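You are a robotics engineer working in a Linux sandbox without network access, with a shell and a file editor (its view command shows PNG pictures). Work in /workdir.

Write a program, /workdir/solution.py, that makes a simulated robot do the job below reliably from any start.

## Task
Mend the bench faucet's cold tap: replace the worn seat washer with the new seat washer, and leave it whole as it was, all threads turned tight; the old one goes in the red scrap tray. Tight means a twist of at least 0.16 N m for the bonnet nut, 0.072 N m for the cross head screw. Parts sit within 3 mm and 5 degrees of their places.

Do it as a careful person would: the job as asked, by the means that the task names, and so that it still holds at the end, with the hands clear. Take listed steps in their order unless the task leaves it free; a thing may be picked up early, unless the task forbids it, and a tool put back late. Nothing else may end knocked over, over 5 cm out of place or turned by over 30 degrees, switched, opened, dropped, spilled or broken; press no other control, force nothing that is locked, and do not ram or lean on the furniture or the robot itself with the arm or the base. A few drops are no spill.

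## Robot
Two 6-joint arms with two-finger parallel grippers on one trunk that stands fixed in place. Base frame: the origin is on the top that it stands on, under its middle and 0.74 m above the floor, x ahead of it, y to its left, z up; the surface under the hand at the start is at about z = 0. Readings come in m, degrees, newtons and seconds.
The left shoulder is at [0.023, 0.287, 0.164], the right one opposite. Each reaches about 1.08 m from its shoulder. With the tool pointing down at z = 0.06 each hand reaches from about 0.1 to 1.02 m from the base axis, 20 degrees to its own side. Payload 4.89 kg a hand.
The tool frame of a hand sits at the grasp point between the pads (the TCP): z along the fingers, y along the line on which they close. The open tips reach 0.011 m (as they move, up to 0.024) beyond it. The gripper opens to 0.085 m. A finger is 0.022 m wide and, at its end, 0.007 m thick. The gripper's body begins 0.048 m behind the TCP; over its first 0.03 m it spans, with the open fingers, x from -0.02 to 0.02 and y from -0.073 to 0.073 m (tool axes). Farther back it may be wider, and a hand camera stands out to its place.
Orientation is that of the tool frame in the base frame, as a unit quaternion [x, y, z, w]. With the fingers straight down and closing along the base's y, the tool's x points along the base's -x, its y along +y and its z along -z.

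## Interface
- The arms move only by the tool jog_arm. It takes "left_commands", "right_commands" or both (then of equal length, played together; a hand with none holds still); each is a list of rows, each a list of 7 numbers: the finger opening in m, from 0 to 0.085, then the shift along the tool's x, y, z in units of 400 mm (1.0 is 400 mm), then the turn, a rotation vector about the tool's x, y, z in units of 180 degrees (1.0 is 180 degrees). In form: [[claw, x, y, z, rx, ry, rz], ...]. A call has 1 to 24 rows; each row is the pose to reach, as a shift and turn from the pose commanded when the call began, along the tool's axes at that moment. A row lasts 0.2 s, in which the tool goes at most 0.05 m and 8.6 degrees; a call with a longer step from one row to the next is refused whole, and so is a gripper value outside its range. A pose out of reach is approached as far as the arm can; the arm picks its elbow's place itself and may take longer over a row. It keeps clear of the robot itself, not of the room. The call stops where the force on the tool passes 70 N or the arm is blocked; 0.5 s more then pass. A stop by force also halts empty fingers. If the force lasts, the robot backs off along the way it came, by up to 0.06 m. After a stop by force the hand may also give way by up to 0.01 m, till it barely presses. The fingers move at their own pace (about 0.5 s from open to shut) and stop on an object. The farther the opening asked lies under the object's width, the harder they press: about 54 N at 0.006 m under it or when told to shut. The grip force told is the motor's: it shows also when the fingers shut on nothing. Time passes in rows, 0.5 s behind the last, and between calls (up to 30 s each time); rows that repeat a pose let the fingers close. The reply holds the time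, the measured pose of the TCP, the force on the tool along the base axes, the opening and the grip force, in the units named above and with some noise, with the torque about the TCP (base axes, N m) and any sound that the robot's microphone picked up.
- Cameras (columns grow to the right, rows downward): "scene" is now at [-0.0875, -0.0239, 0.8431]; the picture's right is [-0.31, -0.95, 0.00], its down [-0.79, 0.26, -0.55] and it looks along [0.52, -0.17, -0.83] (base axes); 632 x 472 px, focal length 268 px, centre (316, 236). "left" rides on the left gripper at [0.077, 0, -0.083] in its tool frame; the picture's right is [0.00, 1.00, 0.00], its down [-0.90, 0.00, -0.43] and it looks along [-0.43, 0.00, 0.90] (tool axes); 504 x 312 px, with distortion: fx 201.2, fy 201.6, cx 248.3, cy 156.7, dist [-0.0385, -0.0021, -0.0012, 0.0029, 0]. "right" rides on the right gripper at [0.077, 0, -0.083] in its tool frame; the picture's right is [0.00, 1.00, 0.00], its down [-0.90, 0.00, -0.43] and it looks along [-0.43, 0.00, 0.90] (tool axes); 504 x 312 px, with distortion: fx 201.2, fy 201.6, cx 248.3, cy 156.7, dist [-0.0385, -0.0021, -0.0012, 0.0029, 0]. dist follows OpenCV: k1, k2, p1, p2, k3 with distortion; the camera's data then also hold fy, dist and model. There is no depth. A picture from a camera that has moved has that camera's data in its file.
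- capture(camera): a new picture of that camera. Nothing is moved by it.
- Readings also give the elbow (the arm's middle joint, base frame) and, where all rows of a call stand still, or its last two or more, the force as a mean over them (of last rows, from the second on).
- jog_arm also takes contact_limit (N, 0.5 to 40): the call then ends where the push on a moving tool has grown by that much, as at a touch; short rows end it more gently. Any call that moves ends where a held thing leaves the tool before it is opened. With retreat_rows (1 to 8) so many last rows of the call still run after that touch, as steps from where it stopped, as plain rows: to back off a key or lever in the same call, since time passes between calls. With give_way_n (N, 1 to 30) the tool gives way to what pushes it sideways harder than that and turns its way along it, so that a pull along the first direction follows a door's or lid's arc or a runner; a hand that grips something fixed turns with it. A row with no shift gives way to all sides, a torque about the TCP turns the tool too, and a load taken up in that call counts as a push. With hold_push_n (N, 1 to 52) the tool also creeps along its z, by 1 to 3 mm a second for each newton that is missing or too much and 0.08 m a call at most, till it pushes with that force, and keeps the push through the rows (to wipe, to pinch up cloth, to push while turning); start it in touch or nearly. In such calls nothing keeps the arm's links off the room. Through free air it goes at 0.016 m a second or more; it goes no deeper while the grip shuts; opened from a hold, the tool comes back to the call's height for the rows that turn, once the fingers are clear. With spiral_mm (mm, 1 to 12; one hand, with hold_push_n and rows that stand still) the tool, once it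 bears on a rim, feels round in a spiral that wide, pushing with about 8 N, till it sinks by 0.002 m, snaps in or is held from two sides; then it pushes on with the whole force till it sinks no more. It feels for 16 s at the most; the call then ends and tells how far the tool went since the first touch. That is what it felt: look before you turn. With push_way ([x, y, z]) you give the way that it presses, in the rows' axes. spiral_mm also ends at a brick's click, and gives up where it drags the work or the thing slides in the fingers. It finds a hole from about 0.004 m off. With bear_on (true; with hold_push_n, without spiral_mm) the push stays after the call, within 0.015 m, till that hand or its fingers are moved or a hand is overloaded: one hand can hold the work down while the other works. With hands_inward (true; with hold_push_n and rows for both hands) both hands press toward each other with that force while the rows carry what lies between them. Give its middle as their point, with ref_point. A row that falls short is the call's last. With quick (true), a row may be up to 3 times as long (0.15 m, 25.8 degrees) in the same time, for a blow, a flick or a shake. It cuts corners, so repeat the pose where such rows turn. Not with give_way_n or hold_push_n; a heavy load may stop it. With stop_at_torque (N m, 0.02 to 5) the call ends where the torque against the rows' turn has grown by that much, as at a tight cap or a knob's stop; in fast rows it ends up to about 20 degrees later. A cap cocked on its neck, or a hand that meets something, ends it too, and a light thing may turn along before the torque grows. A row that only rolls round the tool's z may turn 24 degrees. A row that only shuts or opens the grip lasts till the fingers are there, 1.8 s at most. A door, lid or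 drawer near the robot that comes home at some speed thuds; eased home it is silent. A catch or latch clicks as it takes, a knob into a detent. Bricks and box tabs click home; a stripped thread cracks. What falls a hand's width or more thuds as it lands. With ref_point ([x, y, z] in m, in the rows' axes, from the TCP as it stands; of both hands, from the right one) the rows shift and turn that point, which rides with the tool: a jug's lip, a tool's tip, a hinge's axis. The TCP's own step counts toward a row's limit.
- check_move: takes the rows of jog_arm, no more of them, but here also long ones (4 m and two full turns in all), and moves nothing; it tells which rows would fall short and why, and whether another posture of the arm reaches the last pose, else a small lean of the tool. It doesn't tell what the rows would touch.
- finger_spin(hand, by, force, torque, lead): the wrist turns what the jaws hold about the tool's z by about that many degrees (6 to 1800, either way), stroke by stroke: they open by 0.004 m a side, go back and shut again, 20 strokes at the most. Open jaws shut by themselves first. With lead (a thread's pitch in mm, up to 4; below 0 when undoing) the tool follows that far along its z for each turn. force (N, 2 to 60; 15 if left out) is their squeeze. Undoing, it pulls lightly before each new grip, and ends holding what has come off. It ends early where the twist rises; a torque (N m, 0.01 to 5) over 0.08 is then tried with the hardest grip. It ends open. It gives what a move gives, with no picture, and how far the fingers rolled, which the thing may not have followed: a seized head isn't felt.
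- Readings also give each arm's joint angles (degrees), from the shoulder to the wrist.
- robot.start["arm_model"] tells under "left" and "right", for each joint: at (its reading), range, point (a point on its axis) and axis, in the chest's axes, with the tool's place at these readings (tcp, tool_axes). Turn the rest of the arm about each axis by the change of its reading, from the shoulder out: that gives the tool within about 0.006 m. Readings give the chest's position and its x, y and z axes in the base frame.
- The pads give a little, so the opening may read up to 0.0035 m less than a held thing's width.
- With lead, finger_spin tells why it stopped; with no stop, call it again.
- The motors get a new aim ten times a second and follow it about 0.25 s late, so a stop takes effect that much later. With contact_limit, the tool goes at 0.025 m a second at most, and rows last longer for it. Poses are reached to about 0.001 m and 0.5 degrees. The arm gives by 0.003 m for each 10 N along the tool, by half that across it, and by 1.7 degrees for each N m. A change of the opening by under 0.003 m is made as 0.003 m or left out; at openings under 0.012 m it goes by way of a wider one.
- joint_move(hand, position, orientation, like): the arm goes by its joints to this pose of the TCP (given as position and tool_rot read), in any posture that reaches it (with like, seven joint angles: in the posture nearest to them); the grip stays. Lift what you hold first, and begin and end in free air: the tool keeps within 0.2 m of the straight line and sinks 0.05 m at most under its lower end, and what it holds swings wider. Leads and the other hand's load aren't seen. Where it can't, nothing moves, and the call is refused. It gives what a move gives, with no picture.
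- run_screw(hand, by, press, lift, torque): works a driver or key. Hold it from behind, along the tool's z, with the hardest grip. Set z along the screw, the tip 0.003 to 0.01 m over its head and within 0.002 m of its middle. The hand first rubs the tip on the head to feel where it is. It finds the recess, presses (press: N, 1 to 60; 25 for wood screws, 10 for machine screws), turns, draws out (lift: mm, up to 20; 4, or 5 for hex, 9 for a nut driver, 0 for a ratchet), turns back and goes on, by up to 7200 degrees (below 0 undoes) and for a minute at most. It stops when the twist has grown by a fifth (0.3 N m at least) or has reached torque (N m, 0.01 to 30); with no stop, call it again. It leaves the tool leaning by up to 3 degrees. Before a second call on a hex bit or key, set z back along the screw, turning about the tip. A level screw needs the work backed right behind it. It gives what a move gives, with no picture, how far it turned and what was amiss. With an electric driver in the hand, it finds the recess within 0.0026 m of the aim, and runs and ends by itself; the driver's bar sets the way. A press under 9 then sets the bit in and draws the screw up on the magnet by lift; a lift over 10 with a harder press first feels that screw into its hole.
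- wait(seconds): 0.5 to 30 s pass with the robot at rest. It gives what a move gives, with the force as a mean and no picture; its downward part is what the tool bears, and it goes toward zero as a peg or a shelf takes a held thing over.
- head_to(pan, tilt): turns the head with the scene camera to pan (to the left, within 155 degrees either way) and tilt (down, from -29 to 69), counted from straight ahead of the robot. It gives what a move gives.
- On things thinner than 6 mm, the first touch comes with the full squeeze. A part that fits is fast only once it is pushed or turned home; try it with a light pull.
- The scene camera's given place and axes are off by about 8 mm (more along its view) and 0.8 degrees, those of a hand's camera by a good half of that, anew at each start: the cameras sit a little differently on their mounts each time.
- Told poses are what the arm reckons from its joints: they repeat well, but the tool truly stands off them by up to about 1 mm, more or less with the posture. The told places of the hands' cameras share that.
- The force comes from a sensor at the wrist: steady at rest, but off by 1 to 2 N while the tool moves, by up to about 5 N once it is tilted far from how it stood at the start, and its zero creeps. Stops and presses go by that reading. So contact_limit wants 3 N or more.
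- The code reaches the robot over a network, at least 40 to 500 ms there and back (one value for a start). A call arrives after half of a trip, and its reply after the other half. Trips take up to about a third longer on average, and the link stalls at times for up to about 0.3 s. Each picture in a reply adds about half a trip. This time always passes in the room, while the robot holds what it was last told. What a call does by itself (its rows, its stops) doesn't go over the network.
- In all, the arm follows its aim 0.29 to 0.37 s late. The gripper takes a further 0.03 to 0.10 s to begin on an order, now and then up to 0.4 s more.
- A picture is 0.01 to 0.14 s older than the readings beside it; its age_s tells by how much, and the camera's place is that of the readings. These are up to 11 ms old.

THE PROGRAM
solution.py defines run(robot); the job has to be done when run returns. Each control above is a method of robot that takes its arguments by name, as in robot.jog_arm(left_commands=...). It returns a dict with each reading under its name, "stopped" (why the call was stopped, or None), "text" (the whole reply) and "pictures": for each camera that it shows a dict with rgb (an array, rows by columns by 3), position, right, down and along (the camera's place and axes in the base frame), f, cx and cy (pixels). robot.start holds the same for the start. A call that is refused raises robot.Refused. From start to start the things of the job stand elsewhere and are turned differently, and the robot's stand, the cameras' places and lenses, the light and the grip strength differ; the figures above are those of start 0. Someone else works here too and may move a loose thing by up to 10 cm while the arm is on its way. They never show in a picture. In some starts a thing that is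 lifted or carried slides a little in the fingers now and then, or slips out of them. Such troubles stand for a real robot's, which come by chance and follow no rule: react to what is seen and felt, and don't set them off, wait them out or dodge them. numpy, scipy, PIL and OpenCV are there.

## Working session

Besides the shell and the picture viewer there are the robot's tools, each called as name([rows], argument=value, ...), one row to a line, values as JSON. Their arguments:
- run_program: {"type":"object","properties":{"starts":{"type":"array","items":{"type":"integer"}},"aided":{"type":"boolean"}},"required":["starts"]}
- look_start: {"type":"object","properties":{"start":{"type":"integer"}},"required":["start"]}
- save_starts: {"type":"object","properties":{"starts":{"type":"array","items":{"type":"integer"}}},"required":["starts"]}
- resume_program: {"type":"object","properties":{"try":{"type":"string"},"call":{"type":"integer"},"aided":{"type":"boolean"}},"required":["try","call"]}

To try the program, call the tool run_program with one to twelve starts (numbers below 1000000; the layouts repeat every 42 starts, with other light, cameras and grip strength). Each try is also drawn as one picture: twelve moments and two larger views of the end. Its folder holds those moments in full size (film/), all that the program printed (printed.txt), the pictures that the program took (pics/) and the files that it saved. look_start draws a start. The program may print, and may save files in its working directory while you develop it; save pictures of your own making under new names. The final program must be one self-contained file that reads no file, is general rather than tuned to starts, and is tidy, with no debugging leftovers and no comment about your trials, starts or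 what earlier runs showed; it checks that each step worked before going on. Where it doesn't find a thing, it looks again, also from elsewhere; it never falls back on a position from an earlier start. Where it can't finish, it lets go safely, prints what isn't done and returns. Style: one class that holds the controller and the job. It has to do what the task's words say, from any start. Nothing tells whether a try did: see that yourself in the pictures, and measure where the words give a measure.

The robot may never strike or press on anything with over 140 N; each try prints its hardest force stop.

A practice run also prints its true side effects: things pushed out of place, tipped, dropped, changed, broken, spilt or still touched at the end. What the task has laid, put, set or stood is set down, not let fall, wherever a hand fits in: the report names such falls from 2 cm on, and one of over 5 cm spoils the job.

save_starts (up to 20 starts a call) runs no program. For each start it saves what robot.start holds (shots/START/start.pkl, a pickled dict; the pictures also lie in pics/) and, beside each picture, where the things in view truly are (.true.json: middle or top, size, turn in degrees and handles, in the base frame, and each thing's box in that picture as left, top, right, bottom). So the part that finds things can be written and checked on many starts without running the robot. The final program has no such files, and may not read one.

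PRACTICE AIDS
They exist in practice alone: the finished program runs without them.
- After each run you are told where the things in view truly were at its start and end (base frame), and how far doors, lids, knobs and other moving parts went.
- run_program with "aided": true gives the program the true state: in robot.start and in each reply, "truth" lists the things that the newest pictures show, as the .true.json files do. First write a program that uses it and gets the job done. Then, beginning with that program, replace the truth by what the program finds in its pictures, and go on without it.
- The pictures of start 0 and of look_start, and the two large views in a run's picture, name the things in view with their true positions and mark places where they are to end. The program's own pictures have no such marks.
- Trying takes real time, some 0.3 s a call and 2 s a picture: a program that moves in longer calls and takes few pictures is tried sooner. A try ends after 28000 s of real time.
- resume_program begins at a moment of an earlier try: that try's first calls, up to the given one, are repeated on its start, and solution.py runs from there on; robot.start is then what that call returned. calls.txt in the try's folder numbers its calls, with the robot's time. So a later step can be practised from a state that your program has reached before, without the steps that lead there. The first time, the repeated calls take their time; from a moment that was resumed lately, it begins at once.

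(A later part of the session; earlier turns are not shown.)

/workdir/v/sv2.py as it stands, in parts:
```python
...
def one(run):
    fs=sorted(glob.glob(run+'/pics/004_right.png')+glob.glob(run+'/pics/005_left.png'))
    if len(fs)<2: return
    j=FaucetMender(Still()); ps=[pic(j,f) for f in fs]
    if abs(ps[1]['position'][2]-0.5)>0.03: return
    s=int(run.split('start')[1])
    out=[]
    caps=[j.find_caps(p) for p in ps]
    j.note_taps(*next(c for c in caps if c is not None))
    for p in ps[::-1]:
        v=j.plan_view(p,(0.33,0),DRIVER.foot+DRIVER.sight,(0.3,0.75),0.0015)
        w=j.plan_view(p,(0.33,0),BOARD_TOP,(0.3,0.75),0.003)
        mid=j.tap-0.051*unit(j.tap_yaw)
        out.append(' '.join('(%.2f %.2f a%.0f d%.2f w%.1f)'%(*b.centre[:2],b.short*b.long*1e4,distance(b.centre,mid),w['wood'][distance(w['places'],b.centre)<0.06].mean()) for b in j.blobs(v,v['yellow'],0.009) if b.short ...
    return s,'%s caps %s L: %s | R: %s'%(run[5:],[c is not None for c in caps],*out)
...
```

```bash
cd /workdir && sed -n '316,375p' runs/094_start150/x_log.txt | grep -v "look_round\|look_out" | cut -c1-170; echo ...; grep -n "~find" runs/094_start150/x_log.txt | tail -14| cut -c1-130 | uniq -f2; echo; sed -n '355,400p' runs/094_start152/x_log.txt | grep -v "look_round\|look_out" | cut -c1-170;  grep -n "~find" runs/094_start152/x_log.txt | tail -14| cut -c1-130 | uniq -f2; ls runs/094_start15[02]/*.pkl runs/094_start137/*.pkl; ls runs/094_start150/pics | grep png | tr '\n' ' ' | sed 's/_right.png//g'; echo; ls runs/094_start152/pics | grep png | tr '\n' ' ' | sed 's/_right.png//g'; echo; ls runs/094_start137/pics | grep png | tr '\n' ' ' | sed 's/_right.png//g'
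```

```text
   ~find_change screw [ 0.3678 -0.314   0.    ] angle 0 n=1320 err 1.2 true [0.369, -0.314, 0.004] tilt 77 yaw 144.0
297  463.9 r   369.1  -318.0  209.2  100.0  -0.2 F  -0.6   0.4   0.2 Tz  0.00 g 85.1  0N move<travel<look_from<grip_loose<drill  
298  465.7 r   368.5  -317.6   86.0  100.0  -0.2 F  -0.7   0.1   0.4 Tz  0.03 g 85.1  0N move<travel<look_from<grip_loose<drill  
299 capture snap<look_closely<grip_loose<drill
   ~find_screw screw [ 0.365  -0.3156  0.    ] angle 7 n=0 err 4.3 true [0.369, -0.314, 0.004] tilt 77 yaw 144.0
301  468.0 r   368.5  -317.6   86.0  100.0  -0.1 F  -0.6   0.0   0.4 Tz  0.03 g 29.6  0N set_fingers<open_for<shut_at<grip_loose<drill  
302  469.4 r   366.0  -319.7   81.2  100.0  -0.1 F  -0.6   0.1   0.4 Tz  0.01 g 29.6  0N feel<shut_at<grip_loose<drill  
303  470.6 r   366.0  -319.6   81.2  100.0  -0.1 F  -0.5   0.1   0.3 Tz  0.01 g 29.6  0N move<settle<shut_at<grip_loose<drill  
304  474.3 r   366.2  -319.5   26.2  100.0  -0.1 F  -0.6   0.2   0.4 Tz  0.03 g 29.6  0N feel<shut_at<grip_loose<drill  
   ~moved 304 blue button cap [0.4, -0.369, 0.007] -> [0.33, -0.335, 0.007] yaw -81.0 -79.0 tilt 0
305  476.3 r   366.5  -319.3   29.3  100.0  -0.1 F  -1.6   0.0   9.5 Tz  0.02 g  4.4  1N set_fingers<close_on<shut_at<grip_loose<drill  
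306  478.9 r   366.4  -319.2   29.8  100.0  -0.1 F  -0.7   0.2  -0.1 Tz  0.02 g 30.0  0N set_fingers<open_for<shut_at<grip_loose<drill  
307  480.7 r   366.5  -319.2   84.8  100.0  -0.1 F  -0.5   0.1  -0.1 Tz  0.00 g 30.0  0N move<shut_at<grip_loose<drill  
308  481.9 r   366.5  -319.1   85.4  100.0  -0.1 F  -0.7   0.4  -0.1 Tz -0.01 g 30.0  0N move<rise<shut_at<grip_loose<drill  
   ~find_change screw [ 0.4879 -0.4108  0.    ] angle 0 n=0 err 153.2 true [0.37, -0.313, 0.004] tilt 77 yaw 141.0
329  504.5 r   488.7  -410.8  209.0   60.3   0.1 F  -1.1   0.3   0.4 Tz  0.00 g 85.1  0N move<travel<look_from<grip_loose<drill  
330  506.3 r   488.3  -410.2   85.4   60.3   0.1 F  -0.6   0.1   0.2 Tz  0.01 g 85.1  0N move<travel<look_from<grip_loose<drill  
331 capture snap<look_closely<grip_loose<drill
   ~find_screw screw None true [0.37, -0.313, 0.004] tilt 77 yaw 141.0
   ~find_part screw None true [0.37, -0.313, 0.004] tilt 77 yaw 141.0
333  508.9 r   488.2  -410.1   85.5   60.3   0.1 F  -0.6   0.1   0.1 Tz  0.01 g 30.0  0N set_fingers<open_for<shut_at<grip_loose<drill  
334  510.3 r   488.3  -410.3   81.3   60.3   0.1 F  -0.2   0.2   0.3 Tz  0.01 g 30.0  0N feel<shut_at<grip_loose<drill  
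335  511.5 r   488.3  -410.3   81.3   60.3   0.1 F  -0.4   0.3   0.2 Tz  0.01 g 30.0  0N move<settle<shut_at<grip_loose<drill  
336  515.2 r   488.0  -410.2   25.7   59.7   0.2 F  -0.9   0.1   0.5 Tz  0.02 g 30.0  0N feel<shut_at<grip_loose<drill  
337  517.0 r   488.0  -410.2   25.7   59.7   0.2 F  -0.9   0.1   0.4 Tz  0.03 g  4.4  0N set_fingers<close_on<shut_at<grip_loose<drill  
338  519.0 r   488.0  -410.2   25.7   59.7   0.2 F  -0.7   0.2   0.6 Tz  0.03 g 30.3  0N set_fingers<open_for<shut_at<grip_loose<drill  
339  520.8 r   487.7  -410.2   80.9   59.7   0.1 F  -0.4   0.3  -0.2 Tz  0.00 g 30.3  0N move<shut_at<grip_loose<drill  
340  521.9 r   487.7  -410.2   85.8   59.7   0.2 F  -0.4   0.2  -0.2 Tz -0.01 g 30.3  0N move<rise<shut_at<grip_loose<drill  
...
321:   ~find_screw screw [ 0.365  -0.3156  0.    ] angle 7 n=0 err 4.3 true [0.369, -0.314, 0.004] tilt 77 yaw 144.0
348:   ~find_change screw [ 0.4879 -0.4108  0.    ] angle 0 n=0 err 153.2 true [0.37, -0.313, 0.004] tilt 77 yaw 141.0
352:   ~find_screw screw None true [0.37, -0.313, 0.004] tilt 77 yaw 141.0

   ~find_change screw [ 0.4531 -0.2458  0.    ] angle 0 n=0 err 1.3 true [0.452, -0.245, 0.004] tilt 77 yaw -32.0
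341  578.8 r   339.0  -201.8  219.5   76.0  -8.1 F  -0.1   0.6   0.0 Tz -0.03 g 85.3  0N move<travel<look_from<grip_loose<drill  
342  581.9 r   431.1  -246.2  209.8   -0.2 -15.3 F  -0.2   0.5  -0.5 Tz -0.04 g 85.3  0N move<travel<look_from<grip_loose<drill  
343  583.8 r   430.8  -246.0   86.3   -0.1 -15.1 F   0.5   0.2  -0.1 Tz -0.02 g 85.3  0N move<travel<look_from<grip_loose<drill  
344 capture snap<look_closely<grip_loose<drill
   ~find_screw screw None true [0.452, -0.245, 0.004] tilt 77 yaw -32.0
   ~find_part screw [ 0.4526 -0.2472  0.    ] angle 135 n=0 err 2.2 true [0.452, -0.245, 0.004] tilt 77 yaw -32.0
346  586.8 r   430.7  -246.1   86.3   -0.1 -15.1 F   0.5   0.3  -0.1 Tz -0.01 g 30.0  0N set_fingers<open_for<shut_at<grip_loose<drill  
347  588.3 r   431.2  -247.5   81.3   -0.1 -15.1 F   0.5   0.7  -0.1 Tz -0.02 g 30.0  0N feel<shut_at<grip_loose<drill  
348  589.6 r   431.2  -247.5   81.3   -0.1 -15.1 F   0.5   0.7  -0.1 Tz -0.02 g 30.0  0N move<settle<shut_at<grip_loose<drill  
349  590.9 r   431.2  -247.5   81.3   -0.1 -15.1 F   0.6   0.8   0.0 Tz -0.04 g 30.0  0N move<settle<shut_at<grip_loose<drill  
350  592.2 r   432.0  -247.5   81.3   -0.1 -15.1 F   0.7   0.8  -0.2 Tz -0.03 g 30.0  0N move<settle<shut_at<grip_loose<drill  
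351  596.1 r   445.7  -247.4   28.2   -0.1 -15.1 F   0.2   0.6   0.1 Tz -0.04 g 30.0  0N feel<shut_at<grip_loose<drill  
352  598.1 r   445.8  -247.4   27.7   -0.0 -14.9 F   0.1   0.3  -0.3 Tz -0.03 g  6.0  0N set_fingers<close_on<shut_at<grip_loose<drill  
353  600.0 r   445.8  -247.4   27.7   -0.0 -14.9 F   0.4   0.4   0.0 Tz -0.03 g 30.0  0N set_fingers<open_for<shut_at<grip_loose<drill  
354  601.9 r   431.2  -247.7   80.6   -0.0 -14.9 F   0.3   0.8  -0.9 Tz -0.05 g 30.0  0N move<shut_at<grip_loose<drill  
355  603.2 r   431.0  -247.6   85.7   -0.0 -14.9 F   0.1   1.1  -0.7 Tz -0.07 g 30.0  0N move<rise<shut_at<grip_loose<drill  
   ~find_part screw None true [0.452, -0.245, 0.004] tilt 77 yaw -32.0
314:   ~find_part handle [ 0.3781 -0.427   0.    ] angle 45 n=0 err 5.1 true [0.374, -0.424, 0.024] tilt 180 yaw 141.0
355:   ~find_change screw [ 0.4531 -0.2458  0.    ] angle 0 n=0 err 1.3 true [0.452, -0.245, 0.004] tilt 77 yaw -32.0
360:   ~find_screw screw None true [0.452, -0.245, 0.004] tilt 77 yaw -32.0
361:   ~find_part screw [ 0.4526 -0.2472  0.    ] angle 135 n=0 err 2.2 true [0.452, -0.245, 0.004] tilt 77 yaw -32.0
399:   ~find_part screw None true [0.452, -0.245, 0.004] tilt 77 yaw -32.0
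runs/094_start137/x_ck11.pkl
runs/094_start137/x_ck190.pkl
runs/094_start137/x_ck286.pkl
runs/094_start137/x_ck50.pkl
runs/094_start137/x_ck69.pkl
runs/094_start150/x_ck182.pkl
runs/094_start150/x_ck276.pkl
runs/094_start150/x_ck45.pkl
runs/094_start150/x_ck63.pkl
runs/094_start150/x_ck7.pkl
runs/094_start152/x_ck196.pkl
runs/094_start152/x_ck313.pkl
runs/094_start152/x_ck52.pkl
runs/094_start152/x_ck7.pkl
runs/094_start152/x_ck70.pkl
000_left.png 000 000_scene.png 004 009_left.png 017 021 024 027 030 034 086 090 097 101 102 108 112 120 128 135 142 149 156 163 170 180 181 190 225 228 231 233 236 240 245 252 301 322 326 329 331 334 337 342 356 359 362 364 367 371 376 390 393 396 398 401 404 408 412 416 420 425 429 433 439 443 447 
000_left.png 000 000_scene.png 004 009_left.png 019 022 026 030 032 036 039 043 094 098 101 105 112 116 117 123 127 134 145 152 159 166 175 181 188 199 200 210 241 244 247 250 252 256 259 262 267 273 296 341 364 367 370 373 375 378 381 384 391 409 412 415 418 420 423 426 430 434 438 442 446 450 454 458 465 469 473 
000_left.png 000 000_scene.png 004 009_left.png 013_left.png 023 026 030 032 036 039 092 096 103 107 108 114 122 129 136 143 150 157 164 174 181 194 195 202 232 236 239 241 244 247 253 260 303 310 333 336 339 341 345 348 352 363 368 372 375 377 380 383 387 391 395 400 404 410 414 418 422 426 431 460 465 497 
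```

```bash
cd /workdir && wc -l core.py && sed -n 1,420p core.py
```

```text
1734 core.py
"""Replaces the seat washer of the bench faucet's cold tap.

A pose is (x, y, z, yaw, lean): the TCP in the base frame in metres, then the turn about the
vertical and the lean about the closing line in degrees. At yaw 0 and lean 0 the fingers point
down and close along y; a positive lean tips the hand so that its camera is on top.
"""
from collections import namedtuple
from contextlib import suppress
from itertools import chain, cycle, islice, product, takewhile

import cv2
import numpy as np
from scipy import ndimage
from scipy.optimize import least_squares
from scipy.spatial import cKDTree
from scipy.spatial.transform import Rotation

UP = np.array([0.0, 0.0, 1.0])
SIDE = {"left": 1, "right": -1}
OTHER = {"left": "right", "right": "left"}
OPEN = 0.085
FINGER_REACH = 0.0245
FINGER_HALF_WIDTH = 0.011
GIVE = 1 / 2700  # metres that the arm yields along the tool for each newton
MOST_PUSH = 60
WRIST_RANGE = 163
MARGIN = 0.025  # distance that the arm keeps from the room where it can
LEAST_MARGIN = 0.01

# Balls (x, y, z, radius) that cover the wrist, the gripper's body and its camera, in tool axes.
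HAND_BALLS = [(0, 0, z, 0.04) for z in (-0.262, -0.22, -0.18, -0.14, -0.1)] + [
    (0, 0.045, -0.065, 0.02), (0, -0.045, -0.065, 0.02), (0.077, 0, -0.09, 0.022)]
CAMERA = (0.077, 0, -0.083)  # in tool axes
FINGER_ROOM = 0.06  # radius about the TCP that the open fingers sweep
KEEP_OUT = 0.025  # distance at which the robot itself keeps its fingers from the other arm
OPEN_FINGERS = [(0, side * y, z) for side in (1, -1) for y, z in ((0.06, -0.06), (0.055, -0.03), (0.046, 0))]
LOOKOUT = {"left": (0.34, 0.25, 0.40, 0, 12), "right": (0.34, -0.25, 0.40, 0, 12)}
# Other lookouts: so far ahead and outward of that one, and leaning so much more.
LOOKOUT_SHIFTS = [(-0.04, -0.2, 0), (0, 0, 0), (0.06, -0.05, 0), (0.02, -0.4, 0), (-0.06, 0, 0), (0.12, -0.25, 0),
                  (-0.04, -0.15, 18), (0.04, 0.12, -15), (0.04, -0.15, -15), (0.04, -0.42, -15)]
REST = {"left": (0.49, 0.287, 0.78, 0, -60), "right": (0.40, -0.72, 0.40, -45, 0)}

# width: across the grip; span: the gaps that the fingers may read there; grip: opening asked to hold it;
# foot: height of its underside when fitted; hang: TCP over its underside; sight: height over its underside
# of the middle of what a picture shows; pull: the most force that may draw it off;
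# looks: the masks of a plan view that may show it.
Part = namedtuple("Part", "name width length span grip foot hang sight pull looks", defaults=[()])
CAP = Part("blue cap", 0.022, 0.014, (0.02, 0.0235), 0.015, 0.137, 0.029, 0.007, 46, ("blue",))
HANDLE = Part("handle", 0.040, 0.048, (0.0365, 0.042), 0.0, 0.092, 0.039, 0.042, 22, ("odd",))
NUT = Part("bonnet nut", 0.028, 0.026, (0.0272, 0.033), 0.0, 0.086, 0.0325, 0.013, 10, ("brass", "odd"))
CARTRIDGE = Part("cartridge", 0.021, 0.041, (0.018, 0.0225), 0.0, 0.093, 0.0275, 0.015, 55, ("pale",))
WORN_WASHER = Part("worn washer", 0.014, 0.011, (0.0108, 0.0127), 0.007, 0.090, 0.0278, 0.006, 28)
NEW_WASHER = WORN_WASHER._replace(name="new washer")
SCREW = Part("screw", 0.009, 0.015, (0.007, 0.0095), 0.005, 0.130, 0.026, 0.004, 10, ("odd",))
DRIVER = Part("screwdriver", 0.026, 0.137, (0.024, 0.031), 0.0, 0.017, 0.107, 0.088, 10)

# Counted from a part's fitted height, clear: where it is free of the tap; slack: where it is surely in.
# sink: how far under its rim it is once in; shove: force to get it in, with the grip; push: force to get
# it home, with the fingertips; top: height that these meet, opened by spread.
Fit = namedtuple("Fit", "clear slack sink shove push top spread")
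FITS = {
    NEW_WASHER: Fit(0.012, 0.0010, 0.0018, 14, 25, 0.0998, 0.0),
    CARTRIDGE: Fit(0.017, 0.0028, 0.0045, 0, 47, 0.1335, 0.0),
    NUT: Fit(0.057, 0.0160, None, 0, 0, 0.1120, 0.018),
    HANDLE: Fit(0.051, 0.0120, None, 0, 20, 0.1395, 0.018),
    SCREW: Fit(0.016, 0.0015, 0.002, 0, 0, 0.1452, 0.0),
    CAP: Fit(0.014, 0.0010, 0.0015, 25, 47, 0.1495, 0.0),
}

CAP_HEIGHT = 0.145
TAP_SPACING = 0.102
FAUCET_TOP = 0.155
PLINTH = (0.125, 0.065, 0.013)  # half length, half width and height of the faucet's base
DECK = (0.115, 0.045, 0.062)  # the same of its deck
PLATE_RADIUS = 0.026
BOARD_TOP = 0.009
STAND_TOP = 0.059
BENCH = ((0.3, 0), (0.3, 0.8), 0.001)  # middle, half size and cell of a plan view of the whole bench
TRAY_SIZE = (0.10, 0.14)
TRAY_RIM = 0.022
HANDLE_TOP = 0.140
SCREW_TIGHT = 0.138  # height of the driver's tip in the tight screw
SCREW_LOOSE = 0.143
SCREW_STROKES = 9  # strokes that it takes from tight to loose
SCREW_PITCH = 0.0008
SCREW_TWIST = 0.18
SCREW_LEAN = 77  # angle of the lying screw from the vertical
SCREW_HEAD = (-0.007, 0, 0.0215)  # where the fingers hold its head, in tool axes
# Steps across the pads and along the closing line in which the driver's tip feels for the recess.
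TIP_TRIALS = [(0, 0), (1, 0), (-1, 0), (0, 1), (0, -1), (2, 0), (-2, 0), (1, 1), (-1, -1), (1, -1), (-1, 1)]
# How the tip moves in tool axes for each metre that the upper and the lower end of the yellow grip seem to move.
TIP_BY_ENDS = np.array([(-1.55, 0, 0.63), (1.55, 0, 0.37)])
NUT_PITCH = 0.0015
NUT_TWIST = 0.38

Blob = namedtuple("Blob", "centre short long angle fill")
# Where a loose part rests, the heading of its outline, the points of a low edge beside it,
# and whether it is known only roughly: from afar, or as a change in the pictures.
Place = namedtuple("Place", "foot angle edge rough", defaults=[None, np.zeros((0, 3)), False])


class OutOfReach(RuntimeError):
    """The arm came to rest short of its aim."""


class NotSeen(RuntimeError):
    """No picture shows the thing."""

    def __init__(self, what):
        super().__init__(f"the {what} is not to be found")


class Missed(RuntimeError):
    """The fingers didn't get hold of a part on the tap."""


class Dropped(RuntimeError):
    """A part has slipped out of the fingers."""

    def __init__(self, part):
        super().__init__(f"the {part.name} has slipped out of the fingers")
        self.part = part


def unit(degrees):
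    """Level unit vectors of these headings."""
    angle = np.radians(degrees)
    return np.stack([np.cos(angle), np.sin(angle), 0 * angle], -1)


def frame(pose):
    """Tool axes (as columns) of a pose or of an array of poses."""
    pose = np.asarray(pose, float)
    lean = np.radians(pose[..., 4:5])
    y = unit(pose[..., 3] + 90)
    z = -np.sin(lean) * unit(pose[..., 3]) - np.cos(lean) * UP
    return np.stack([np.cross(y, z), y, z], -1)


def pose_at(place, height, yaw, lean=0.0):
    return np.array([place[0], place[1], height, yaw, lean], float)


def shifted(pose, up=0.0, turn=0.0, back=0.0):
    """The pose raised, turned about the vertical, or drawn back along the fingers."""
    return pose + [*(up * UP - back * frame(pose)[:, 2]), turn, 0]


def open_fingers(poses):
    """Points along the wide open fingers in each of these poses."""
    poses = np.atleast_2d(poses)
    return poses[:, None, :3] + OPEN_FINGERS @ frame(poses).swapaxes(1, 2)


def distance(a, b):
    """Level distance between places."""
    return np.linalg.norm(np.asarray(a)[..., :2] - np.asarray(b)[..., :2], axis=-1)


def plane(centre, height, half, cell):
    """A level grid of places."""
    xs, ys = (c + np.arange(-h, h, cell) for c, h in zip(centre, np.broadcast_to(half, 2)))
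    return np.stack(np.broadcast_arrays(xs[:, None], ys, height), -1)


class FaucetMender:
    """Controller and job: one hand works at a time while the other rests out of its way."""

    def __init__(self, robot):
        self.robot = robot
        self.readings = robot.start
        chest = np.array(robot.start["chest position"])
        self.base = {h: chest + robot.start["arm_model"][h]["point"][0] for h in SIDE}
        self.hand = self.worker = "left"
        self.gap = {hand: OPEN for hand in SIDE}
        self.pose = self.aim = self.held = None
        self.tint, self.camera_error, self.first_pictures = {}, {}, {}
        self.tap = self.tap_yaw = self.tray = self.driver = self.driver_yaw = None
        self.wall, self.room = np.inf, cKDTree(np.zeros((1, 3)))
        self.mat = self.off_mat = self.free = None
        self.passed = np.full(3, np.inf)
        self.axis_touches = []
        self.loose, self.parked, self.fitted_yaw = {}, {}, {}
        self.dropped, self.misses = [], []
        self.lookout_shifts = cycle(LOOKOUT_SHIFTS)
        self.tip = self.grip_ends = None
        self.screw_level = SCREW_TIGHT
        self.todo = [
            ("survey the bench", "survey", ()),
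            ("lay the new washer ready", "lay_ready", (NEW_WASHER,)),
            ("find the cold tap's axis", "find_axis", ()),
            ("take off the cap", "take_off", (CAP,)),
            ("undo the screw and take off the handle", "take_off_handle", ()),
            ("take off the bonnet nut", "take_off_nut", ()),
            ("pull the cartridge", "take_off", (CARTRIDGE,)),
            ("take out the worn washer", "take_off_worn_washer", ()),
            ("put the worn washer in the scrap tray", "scrap_worn_washer", ()),
            ("fit the new washer", "refit", (NEW_WASHER,)),
            ("fit the cartridge", "refit", (CARTRIDGE,)),
            ("fit and tighten the bonnet nut", "refit_nut", ()),
            ("fit the handle and its screw", "refit_handle", ()),
            ("tighten the screw", "tighten_screw", ()),
            ("fit the cap", "refit", (CAP,)),
            ("clear the hand", "clear_hand", ()),
        ]

    # ------------------------------------------------------------------ moving

    def reading(self, name, hand=None):
        return np.array(self.readings[f"{hand or self.hand}_{name}"], float)

    def height(self):
        return self.reading("position")[2]

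    def measured_axes(self, hand=None):
        return Rotation.from_quat(self.reading("tool_rot", hand)).as_matrix()

    def measured_pose(self, hand=None):
        """The pose as read, its yaw counted on in the way that the wrist is wound."""
        hand = hand or self.hand
        axes, joints = self.measured_axes(hand), self.reading("joint angles", hand)
        yaw = np.degrees(np.arctan2(-axes[0, 1], axes[1, 1]))
        wound = SIDE[hand] * (joints[-1] - joints[0])
        lean = np.degrees(np.arctan2(-axes[:, 2] @ unit(yaw), -axes[2, 2]))
        return np.array([*self.reading("position", hand), wound + (yaw - wound + 180) % 360 - 180, lean])

    def resync(self, share=1.0):
        """Draws the reckoned command toward the measured pose; right while nothing presses on the tool."""
        pose, axes = self.measured_pose(), self.measured_axes()
        if share < 1:
            pose = self.pose + share * (pose - self.pose)
            turn = Rotation.from_matrix(self.aim[1].T @ axes).as_rotvec()
            axes = self.aim[1] @ Rotation.from_rotvec(share * turn).as_matrix()
        self.pose, self.aim = pose, (pose[:3], axes)

    def control(self, hand):
        self.hand = hand
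        self.resync()

    def rows_to(self, poses):
        place, axes = self.aim
        shifts = (poses[:, :3] - place) @ axes / 0.4
        turns = Rotation.from_matrix(axes.T @ frame(poses)).as_rotvec() / np.pi
        long_way = abs(poses[:, 3] - self.pose[3]) > 180
        turns[long_way] *= 1 - 2 / np.linalg.norm(turns[long_way], axis=1, keepdims=True)
        return np.column_stack([np.full(len(poses), self.gap[self.hand]), shifts, turns])

    def jog(self, rows, **options):
        """Plays rows on the working hand. False if one of the stops asked for ended them."""
        commands = {self.hand + "_commands": np.asarray(rows, float).tolist()}
        self.readings = self.robot.jog_arm(**commands, **options)
        stop = self.readings["stopped"]
        short = "out of reach" in self.readings["text"]
        lost = self.held and not self.grips(self.held)
        if stop or short or lost:
            self.resync()
        if lost:
            part, self.held = self.held, None
            raise Dropped(part)
        if stop and not {"contact_limit", "stop_at_torque"} & set(options):
            raise RuntimeError(f"the {self.hand} arm was stopped: {stop}")
        if short and not stop:
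            raise OutOfReach(f"the {self.hand} arm fell short of its aim")
        return not stop

    def follow(self, target, step=0.04, **options):
        """Goes straight from the commanded pose to the target. False if a touch ended it."""
        change = target - self.pose
        count = int(max(np.linalg.norm(change[:3]) / step, np.hypot(*change[3:]) / 8)) + 1
        path = self.pose + change * np.r_[np.arange(1, count + 1) / count, 1][:, None]
        for poses in np.array_split(path, (len(path) + 20) // 21):
            if not self.jog(self.rows_to(poses), **options):
                return False
            self.pose, self.aim = poses[-1], (poses[-1, :3], frame(poses[-1]))
        return True

    def move(self, target, step=0.04):
        """A straight move that ends in free air; it keeps a little aside if the robot's own body is in the way."""
        try:
            self.follow(target, step)
        except OutOfReach:
            if np.linalg.norm(self.pose[:3] - target[:3]) > 0.015:
                steps = np.pad(0.006 * unit(np.arange(0, 360, 30)), [(0, 0), (0, 2)])
                aside = steps[self.clearance(self.hand, self.pose + steps).argmax()]
                self.follow(self.pose + aside, step)
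                self.follow(target + aside, step)
        self.resync(0.3)

    def settle(self, target):
        """Moves in free air until the measured place is the target."""
        for _ in range(4):
            self.move(target)
            if np.linalg.norm(self.reading("position") - target[:3]) < 0.0007:
                break

    def feel(self, target, force=4, step=0.004):
        """Goes slowly toward the target until something is touched. True if it got there."""
        return self.follow(target, step, contact_limit=force)

    def roll(self, turn, up=0.0, pivot=(0, 0, 0), **options):
        """Turns the upright hand about the vertical through a pivot (tool axes). False if a stop ended it."""
        pivot = np.array([pivot[0], pivot[1], 0.0])
        count = int(abs(turn) / np.clip(0.06 / (np.linalg.norm(pivot) + 1e-6), 8, 23)) + 1
        if pivot.any():
            options["ref_point"] = pivot.tolist()
        for steps in np.array_split(np.ones(count), (count + 21) // 22):
            share = np.cumsum(np.r_[steps, 0, 0]) / count
            rows = np.zeros((len(share), 7))
            rows[:, 0], rows[:, 3], rows[:, 6] = self.gap[self.hand], -up / 0.4 * share, -turn / 180 * share
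            if not self.jog(rows, **options):
                return False
            place, axes = self.aim
            turned = axes @ Rotation.from_euler("z", -turn * share[-1], degrees=True).as_matrix()
            self.aim = (place + (axes - turned) @ pivot - up * share[-1] * axes[:, 2], turned)
            self.pose = np.array([*self.aim[0], self.pose[3] + turn * share[-1], self.pose[4]])
        return True

    def rise(self, up, step=0.015):
        self.move(shifted(self.pose, up=up), step)

    def bear(self, force):
        """Presses down with about this force on what the tool stands on; a negative force pulls."""
        self.follow(np.r_[self.pose[:2], self.height() - force * GIVE, self.pose[3:]], step=0.003)

    def relax(self):
        """Takes all strain off a hand that holds something fixed."""
        pose = self.measured_pose()
        self.follow(pose * [1, 1, 1, 1, abs(pose[4]) > 5], step=0.003)

    def touch_down(self, pose, above, below=0.005):
        """Comes down on something from above the pose. Gives how far over the pose it touched."""
        self.settle(shifted(pose, up=above))
        self.feel(shifted(pose, up=-below))
        return self.height() - pose[2]

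    def turn_to(self, yaw):
        if abs(yaw - self.pose[3]) > 1:
            self.roll(yaw - self.pose[3])

    def set_fingers(self, gap):
        self.gap[self.hand] = gap
        self.jog([[gap, 0, 0, 0, 0, 0, 0]] * 4)

    def grips(self, part):
        gap = self.reading("finger_gap")
        return max(part.width - 0.006, part.grip + 0.0012) < gap < np.hypot(part.width, part.length) + 0.002

    def holds_round_sides(self, part):
        return self.held is part and part.span[0] < self.reading("finger_gap") < part.span[1]

    def open_for(self, part, spare=0.015):
        self.held = None
        self.set_fingers(part.width + spare)

    def close_on(self, part):
        self.set_fingers(part.grip)
        self.held = part if self.grips(part) else None
        return self.held is not None

    # ---------------------------------------------------------------- planning

    def heading(self, hand, wrist):
        """Direction of the arm's upright plane for this place of the wrist."""
        out = np.asarray(wrist)[..., :2] - self.base[hand][:2]
        aside = np.arcsin(np.minimum(1, 0.1333 / np.linalg.norm(out, axis=-1)))
        return np.degrees(np.arctan2(out[..., 1], out[..., 0]) + SIDE[hand] * aside)

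    def yaws_at(self, place, yaw, period, near=None):
        """The yaws like this one that the wrist allows at a place, those nearest to near first."""
        middle = self.heading(self.hand, place)
        yaws = middle - WRIST_RANGE + (yaw - middle + WRIST_RANGE) % period + np.arange(0, 360, period)
        yaws = yaws[yaws <= middle + WRIST_RANGE]
        return sorted(yaws, key=lambda y: abs(y - (middle if near is None else near)))

    def nearest_yaw(self, place, yaw):
        """This yaw as the wrist has it at a place, or the nearest to it that the wrist allows."""
        middle = self.heading(self.hand, place)
        return middle + np.clip((yaw - middle + 180) % 360 - 180, 8 - WRIST_RANGE, WRIST_RANGE - 8)

    def arm_balls(self, hand, poses):
        """Centres and radii of balls that cover the arm, and how far it is from its own limits."""
        base, axes = self.base[hand], frame(poses)
        wrist = poses[:, :3] - 0.242 * axes[..., 2]
        heading = self.heading(hand, wrist)
        ahead, inward = unit(heading), unit(heading - 90 * SIDE[hand])
        link = np.cross(axes[..., 2], unit(heading + 90))
        link /= np.linalg.norm(link, axis=1, keepdims=True)
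        forearm_end = wrist - 0.0997 * link - 0.1333 * inward
        out, rise = np.sum((forearm_end - base) * ahead, 1), forearm_end[:, 2] - base[2]
        span = np.hypot(out, rise)
        slope = np.arctan2(rise, out) + np.arccos(np.clip((span ** 2 + 0.0268) / (0.85 * span), -1, 1))
        elbow = base + 0.425 * (np.cos(slope)[:, None] * ahead + np.sin(slope)[:, None] * UP)
        upper = [(base + (elbow - base) * k + 0.145 * inward, 0.06) for k in np.linspace(0, 1, 7)]
        lower = [(elbow + k * inward, 0.055) for k in (0.027, 0.087)]
        lower += [(elbow + (forearm_end - elbow) * k, 0.042) for k in np.linspace(0.15, 1, 6)]
        lower += [(forearm_end + k * inward, 0.04) for k in (-0.013, 0.06, 0.13)]
        tool = [(poses[:, :3] + axes @ ball[:3], ball[3]) for ball in HAND_BALLS]
        centres = np.stack([ball[0] for ball in upper + lower + tool], 1)
        radii = np.array([ball[1] for ball in upper + lower + tool])
        few, last = len(upper), len(tool)
        apart = np.linalg.norm(centres[:, :few, None] - centres[:, None, -last:], axis=-1)
        limits = [(apart - radii[:few, None] - radii[-last:]).min((1, 2)) - 0.003,
                  (distance(centres[:, -last:], base) - radii[-last:]).min(1) - 0.06,
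                  0.835 - span, span - 0.14, distance(wrist, base) - 0.13,
                  (WRIST_RANGE + 1 - abs(poses[:, 3] - heading)) * 0.05]
        return centres, radii, np.min(limits, 0)

    def clearance(self, hand, poses):
        """How far the arm stays from the room and from the robot itself in each pose."""
        poses = np.atleast_2d(poses)
        centres, radii, own = self.arm_balls(hand, poses)
        idle, idle_radii, _ = self.arm_balls(OTHER[hand], np.array([REST[OTHER[hand]]], float))
        from_idle = lambda places: (np.linalg.norm(places[..., None, :] - idle[0], axis=-1) - idle_radii).min(-1)
        gaps = [self.room.query(centres, distance_upper_bound=0.2)[0], centres[..., 2],
                self.wall - centres[..., 1], distance(centres, (0, 0)) - 0.045, from_idle(centres)]
        fingers = np.minimum(from_idle(poses[:, :3]) - FINGER_ROOM, from_idle(open_fingers(poses)).min(1) - KEEP_OUT)
        return np.min([own, (np.min(gaps, 0) - radii).min(1), fingers], 0)

    def clearance_above(self, hand, poses):
        """The least clearance on the way straight down to each pose."""
```

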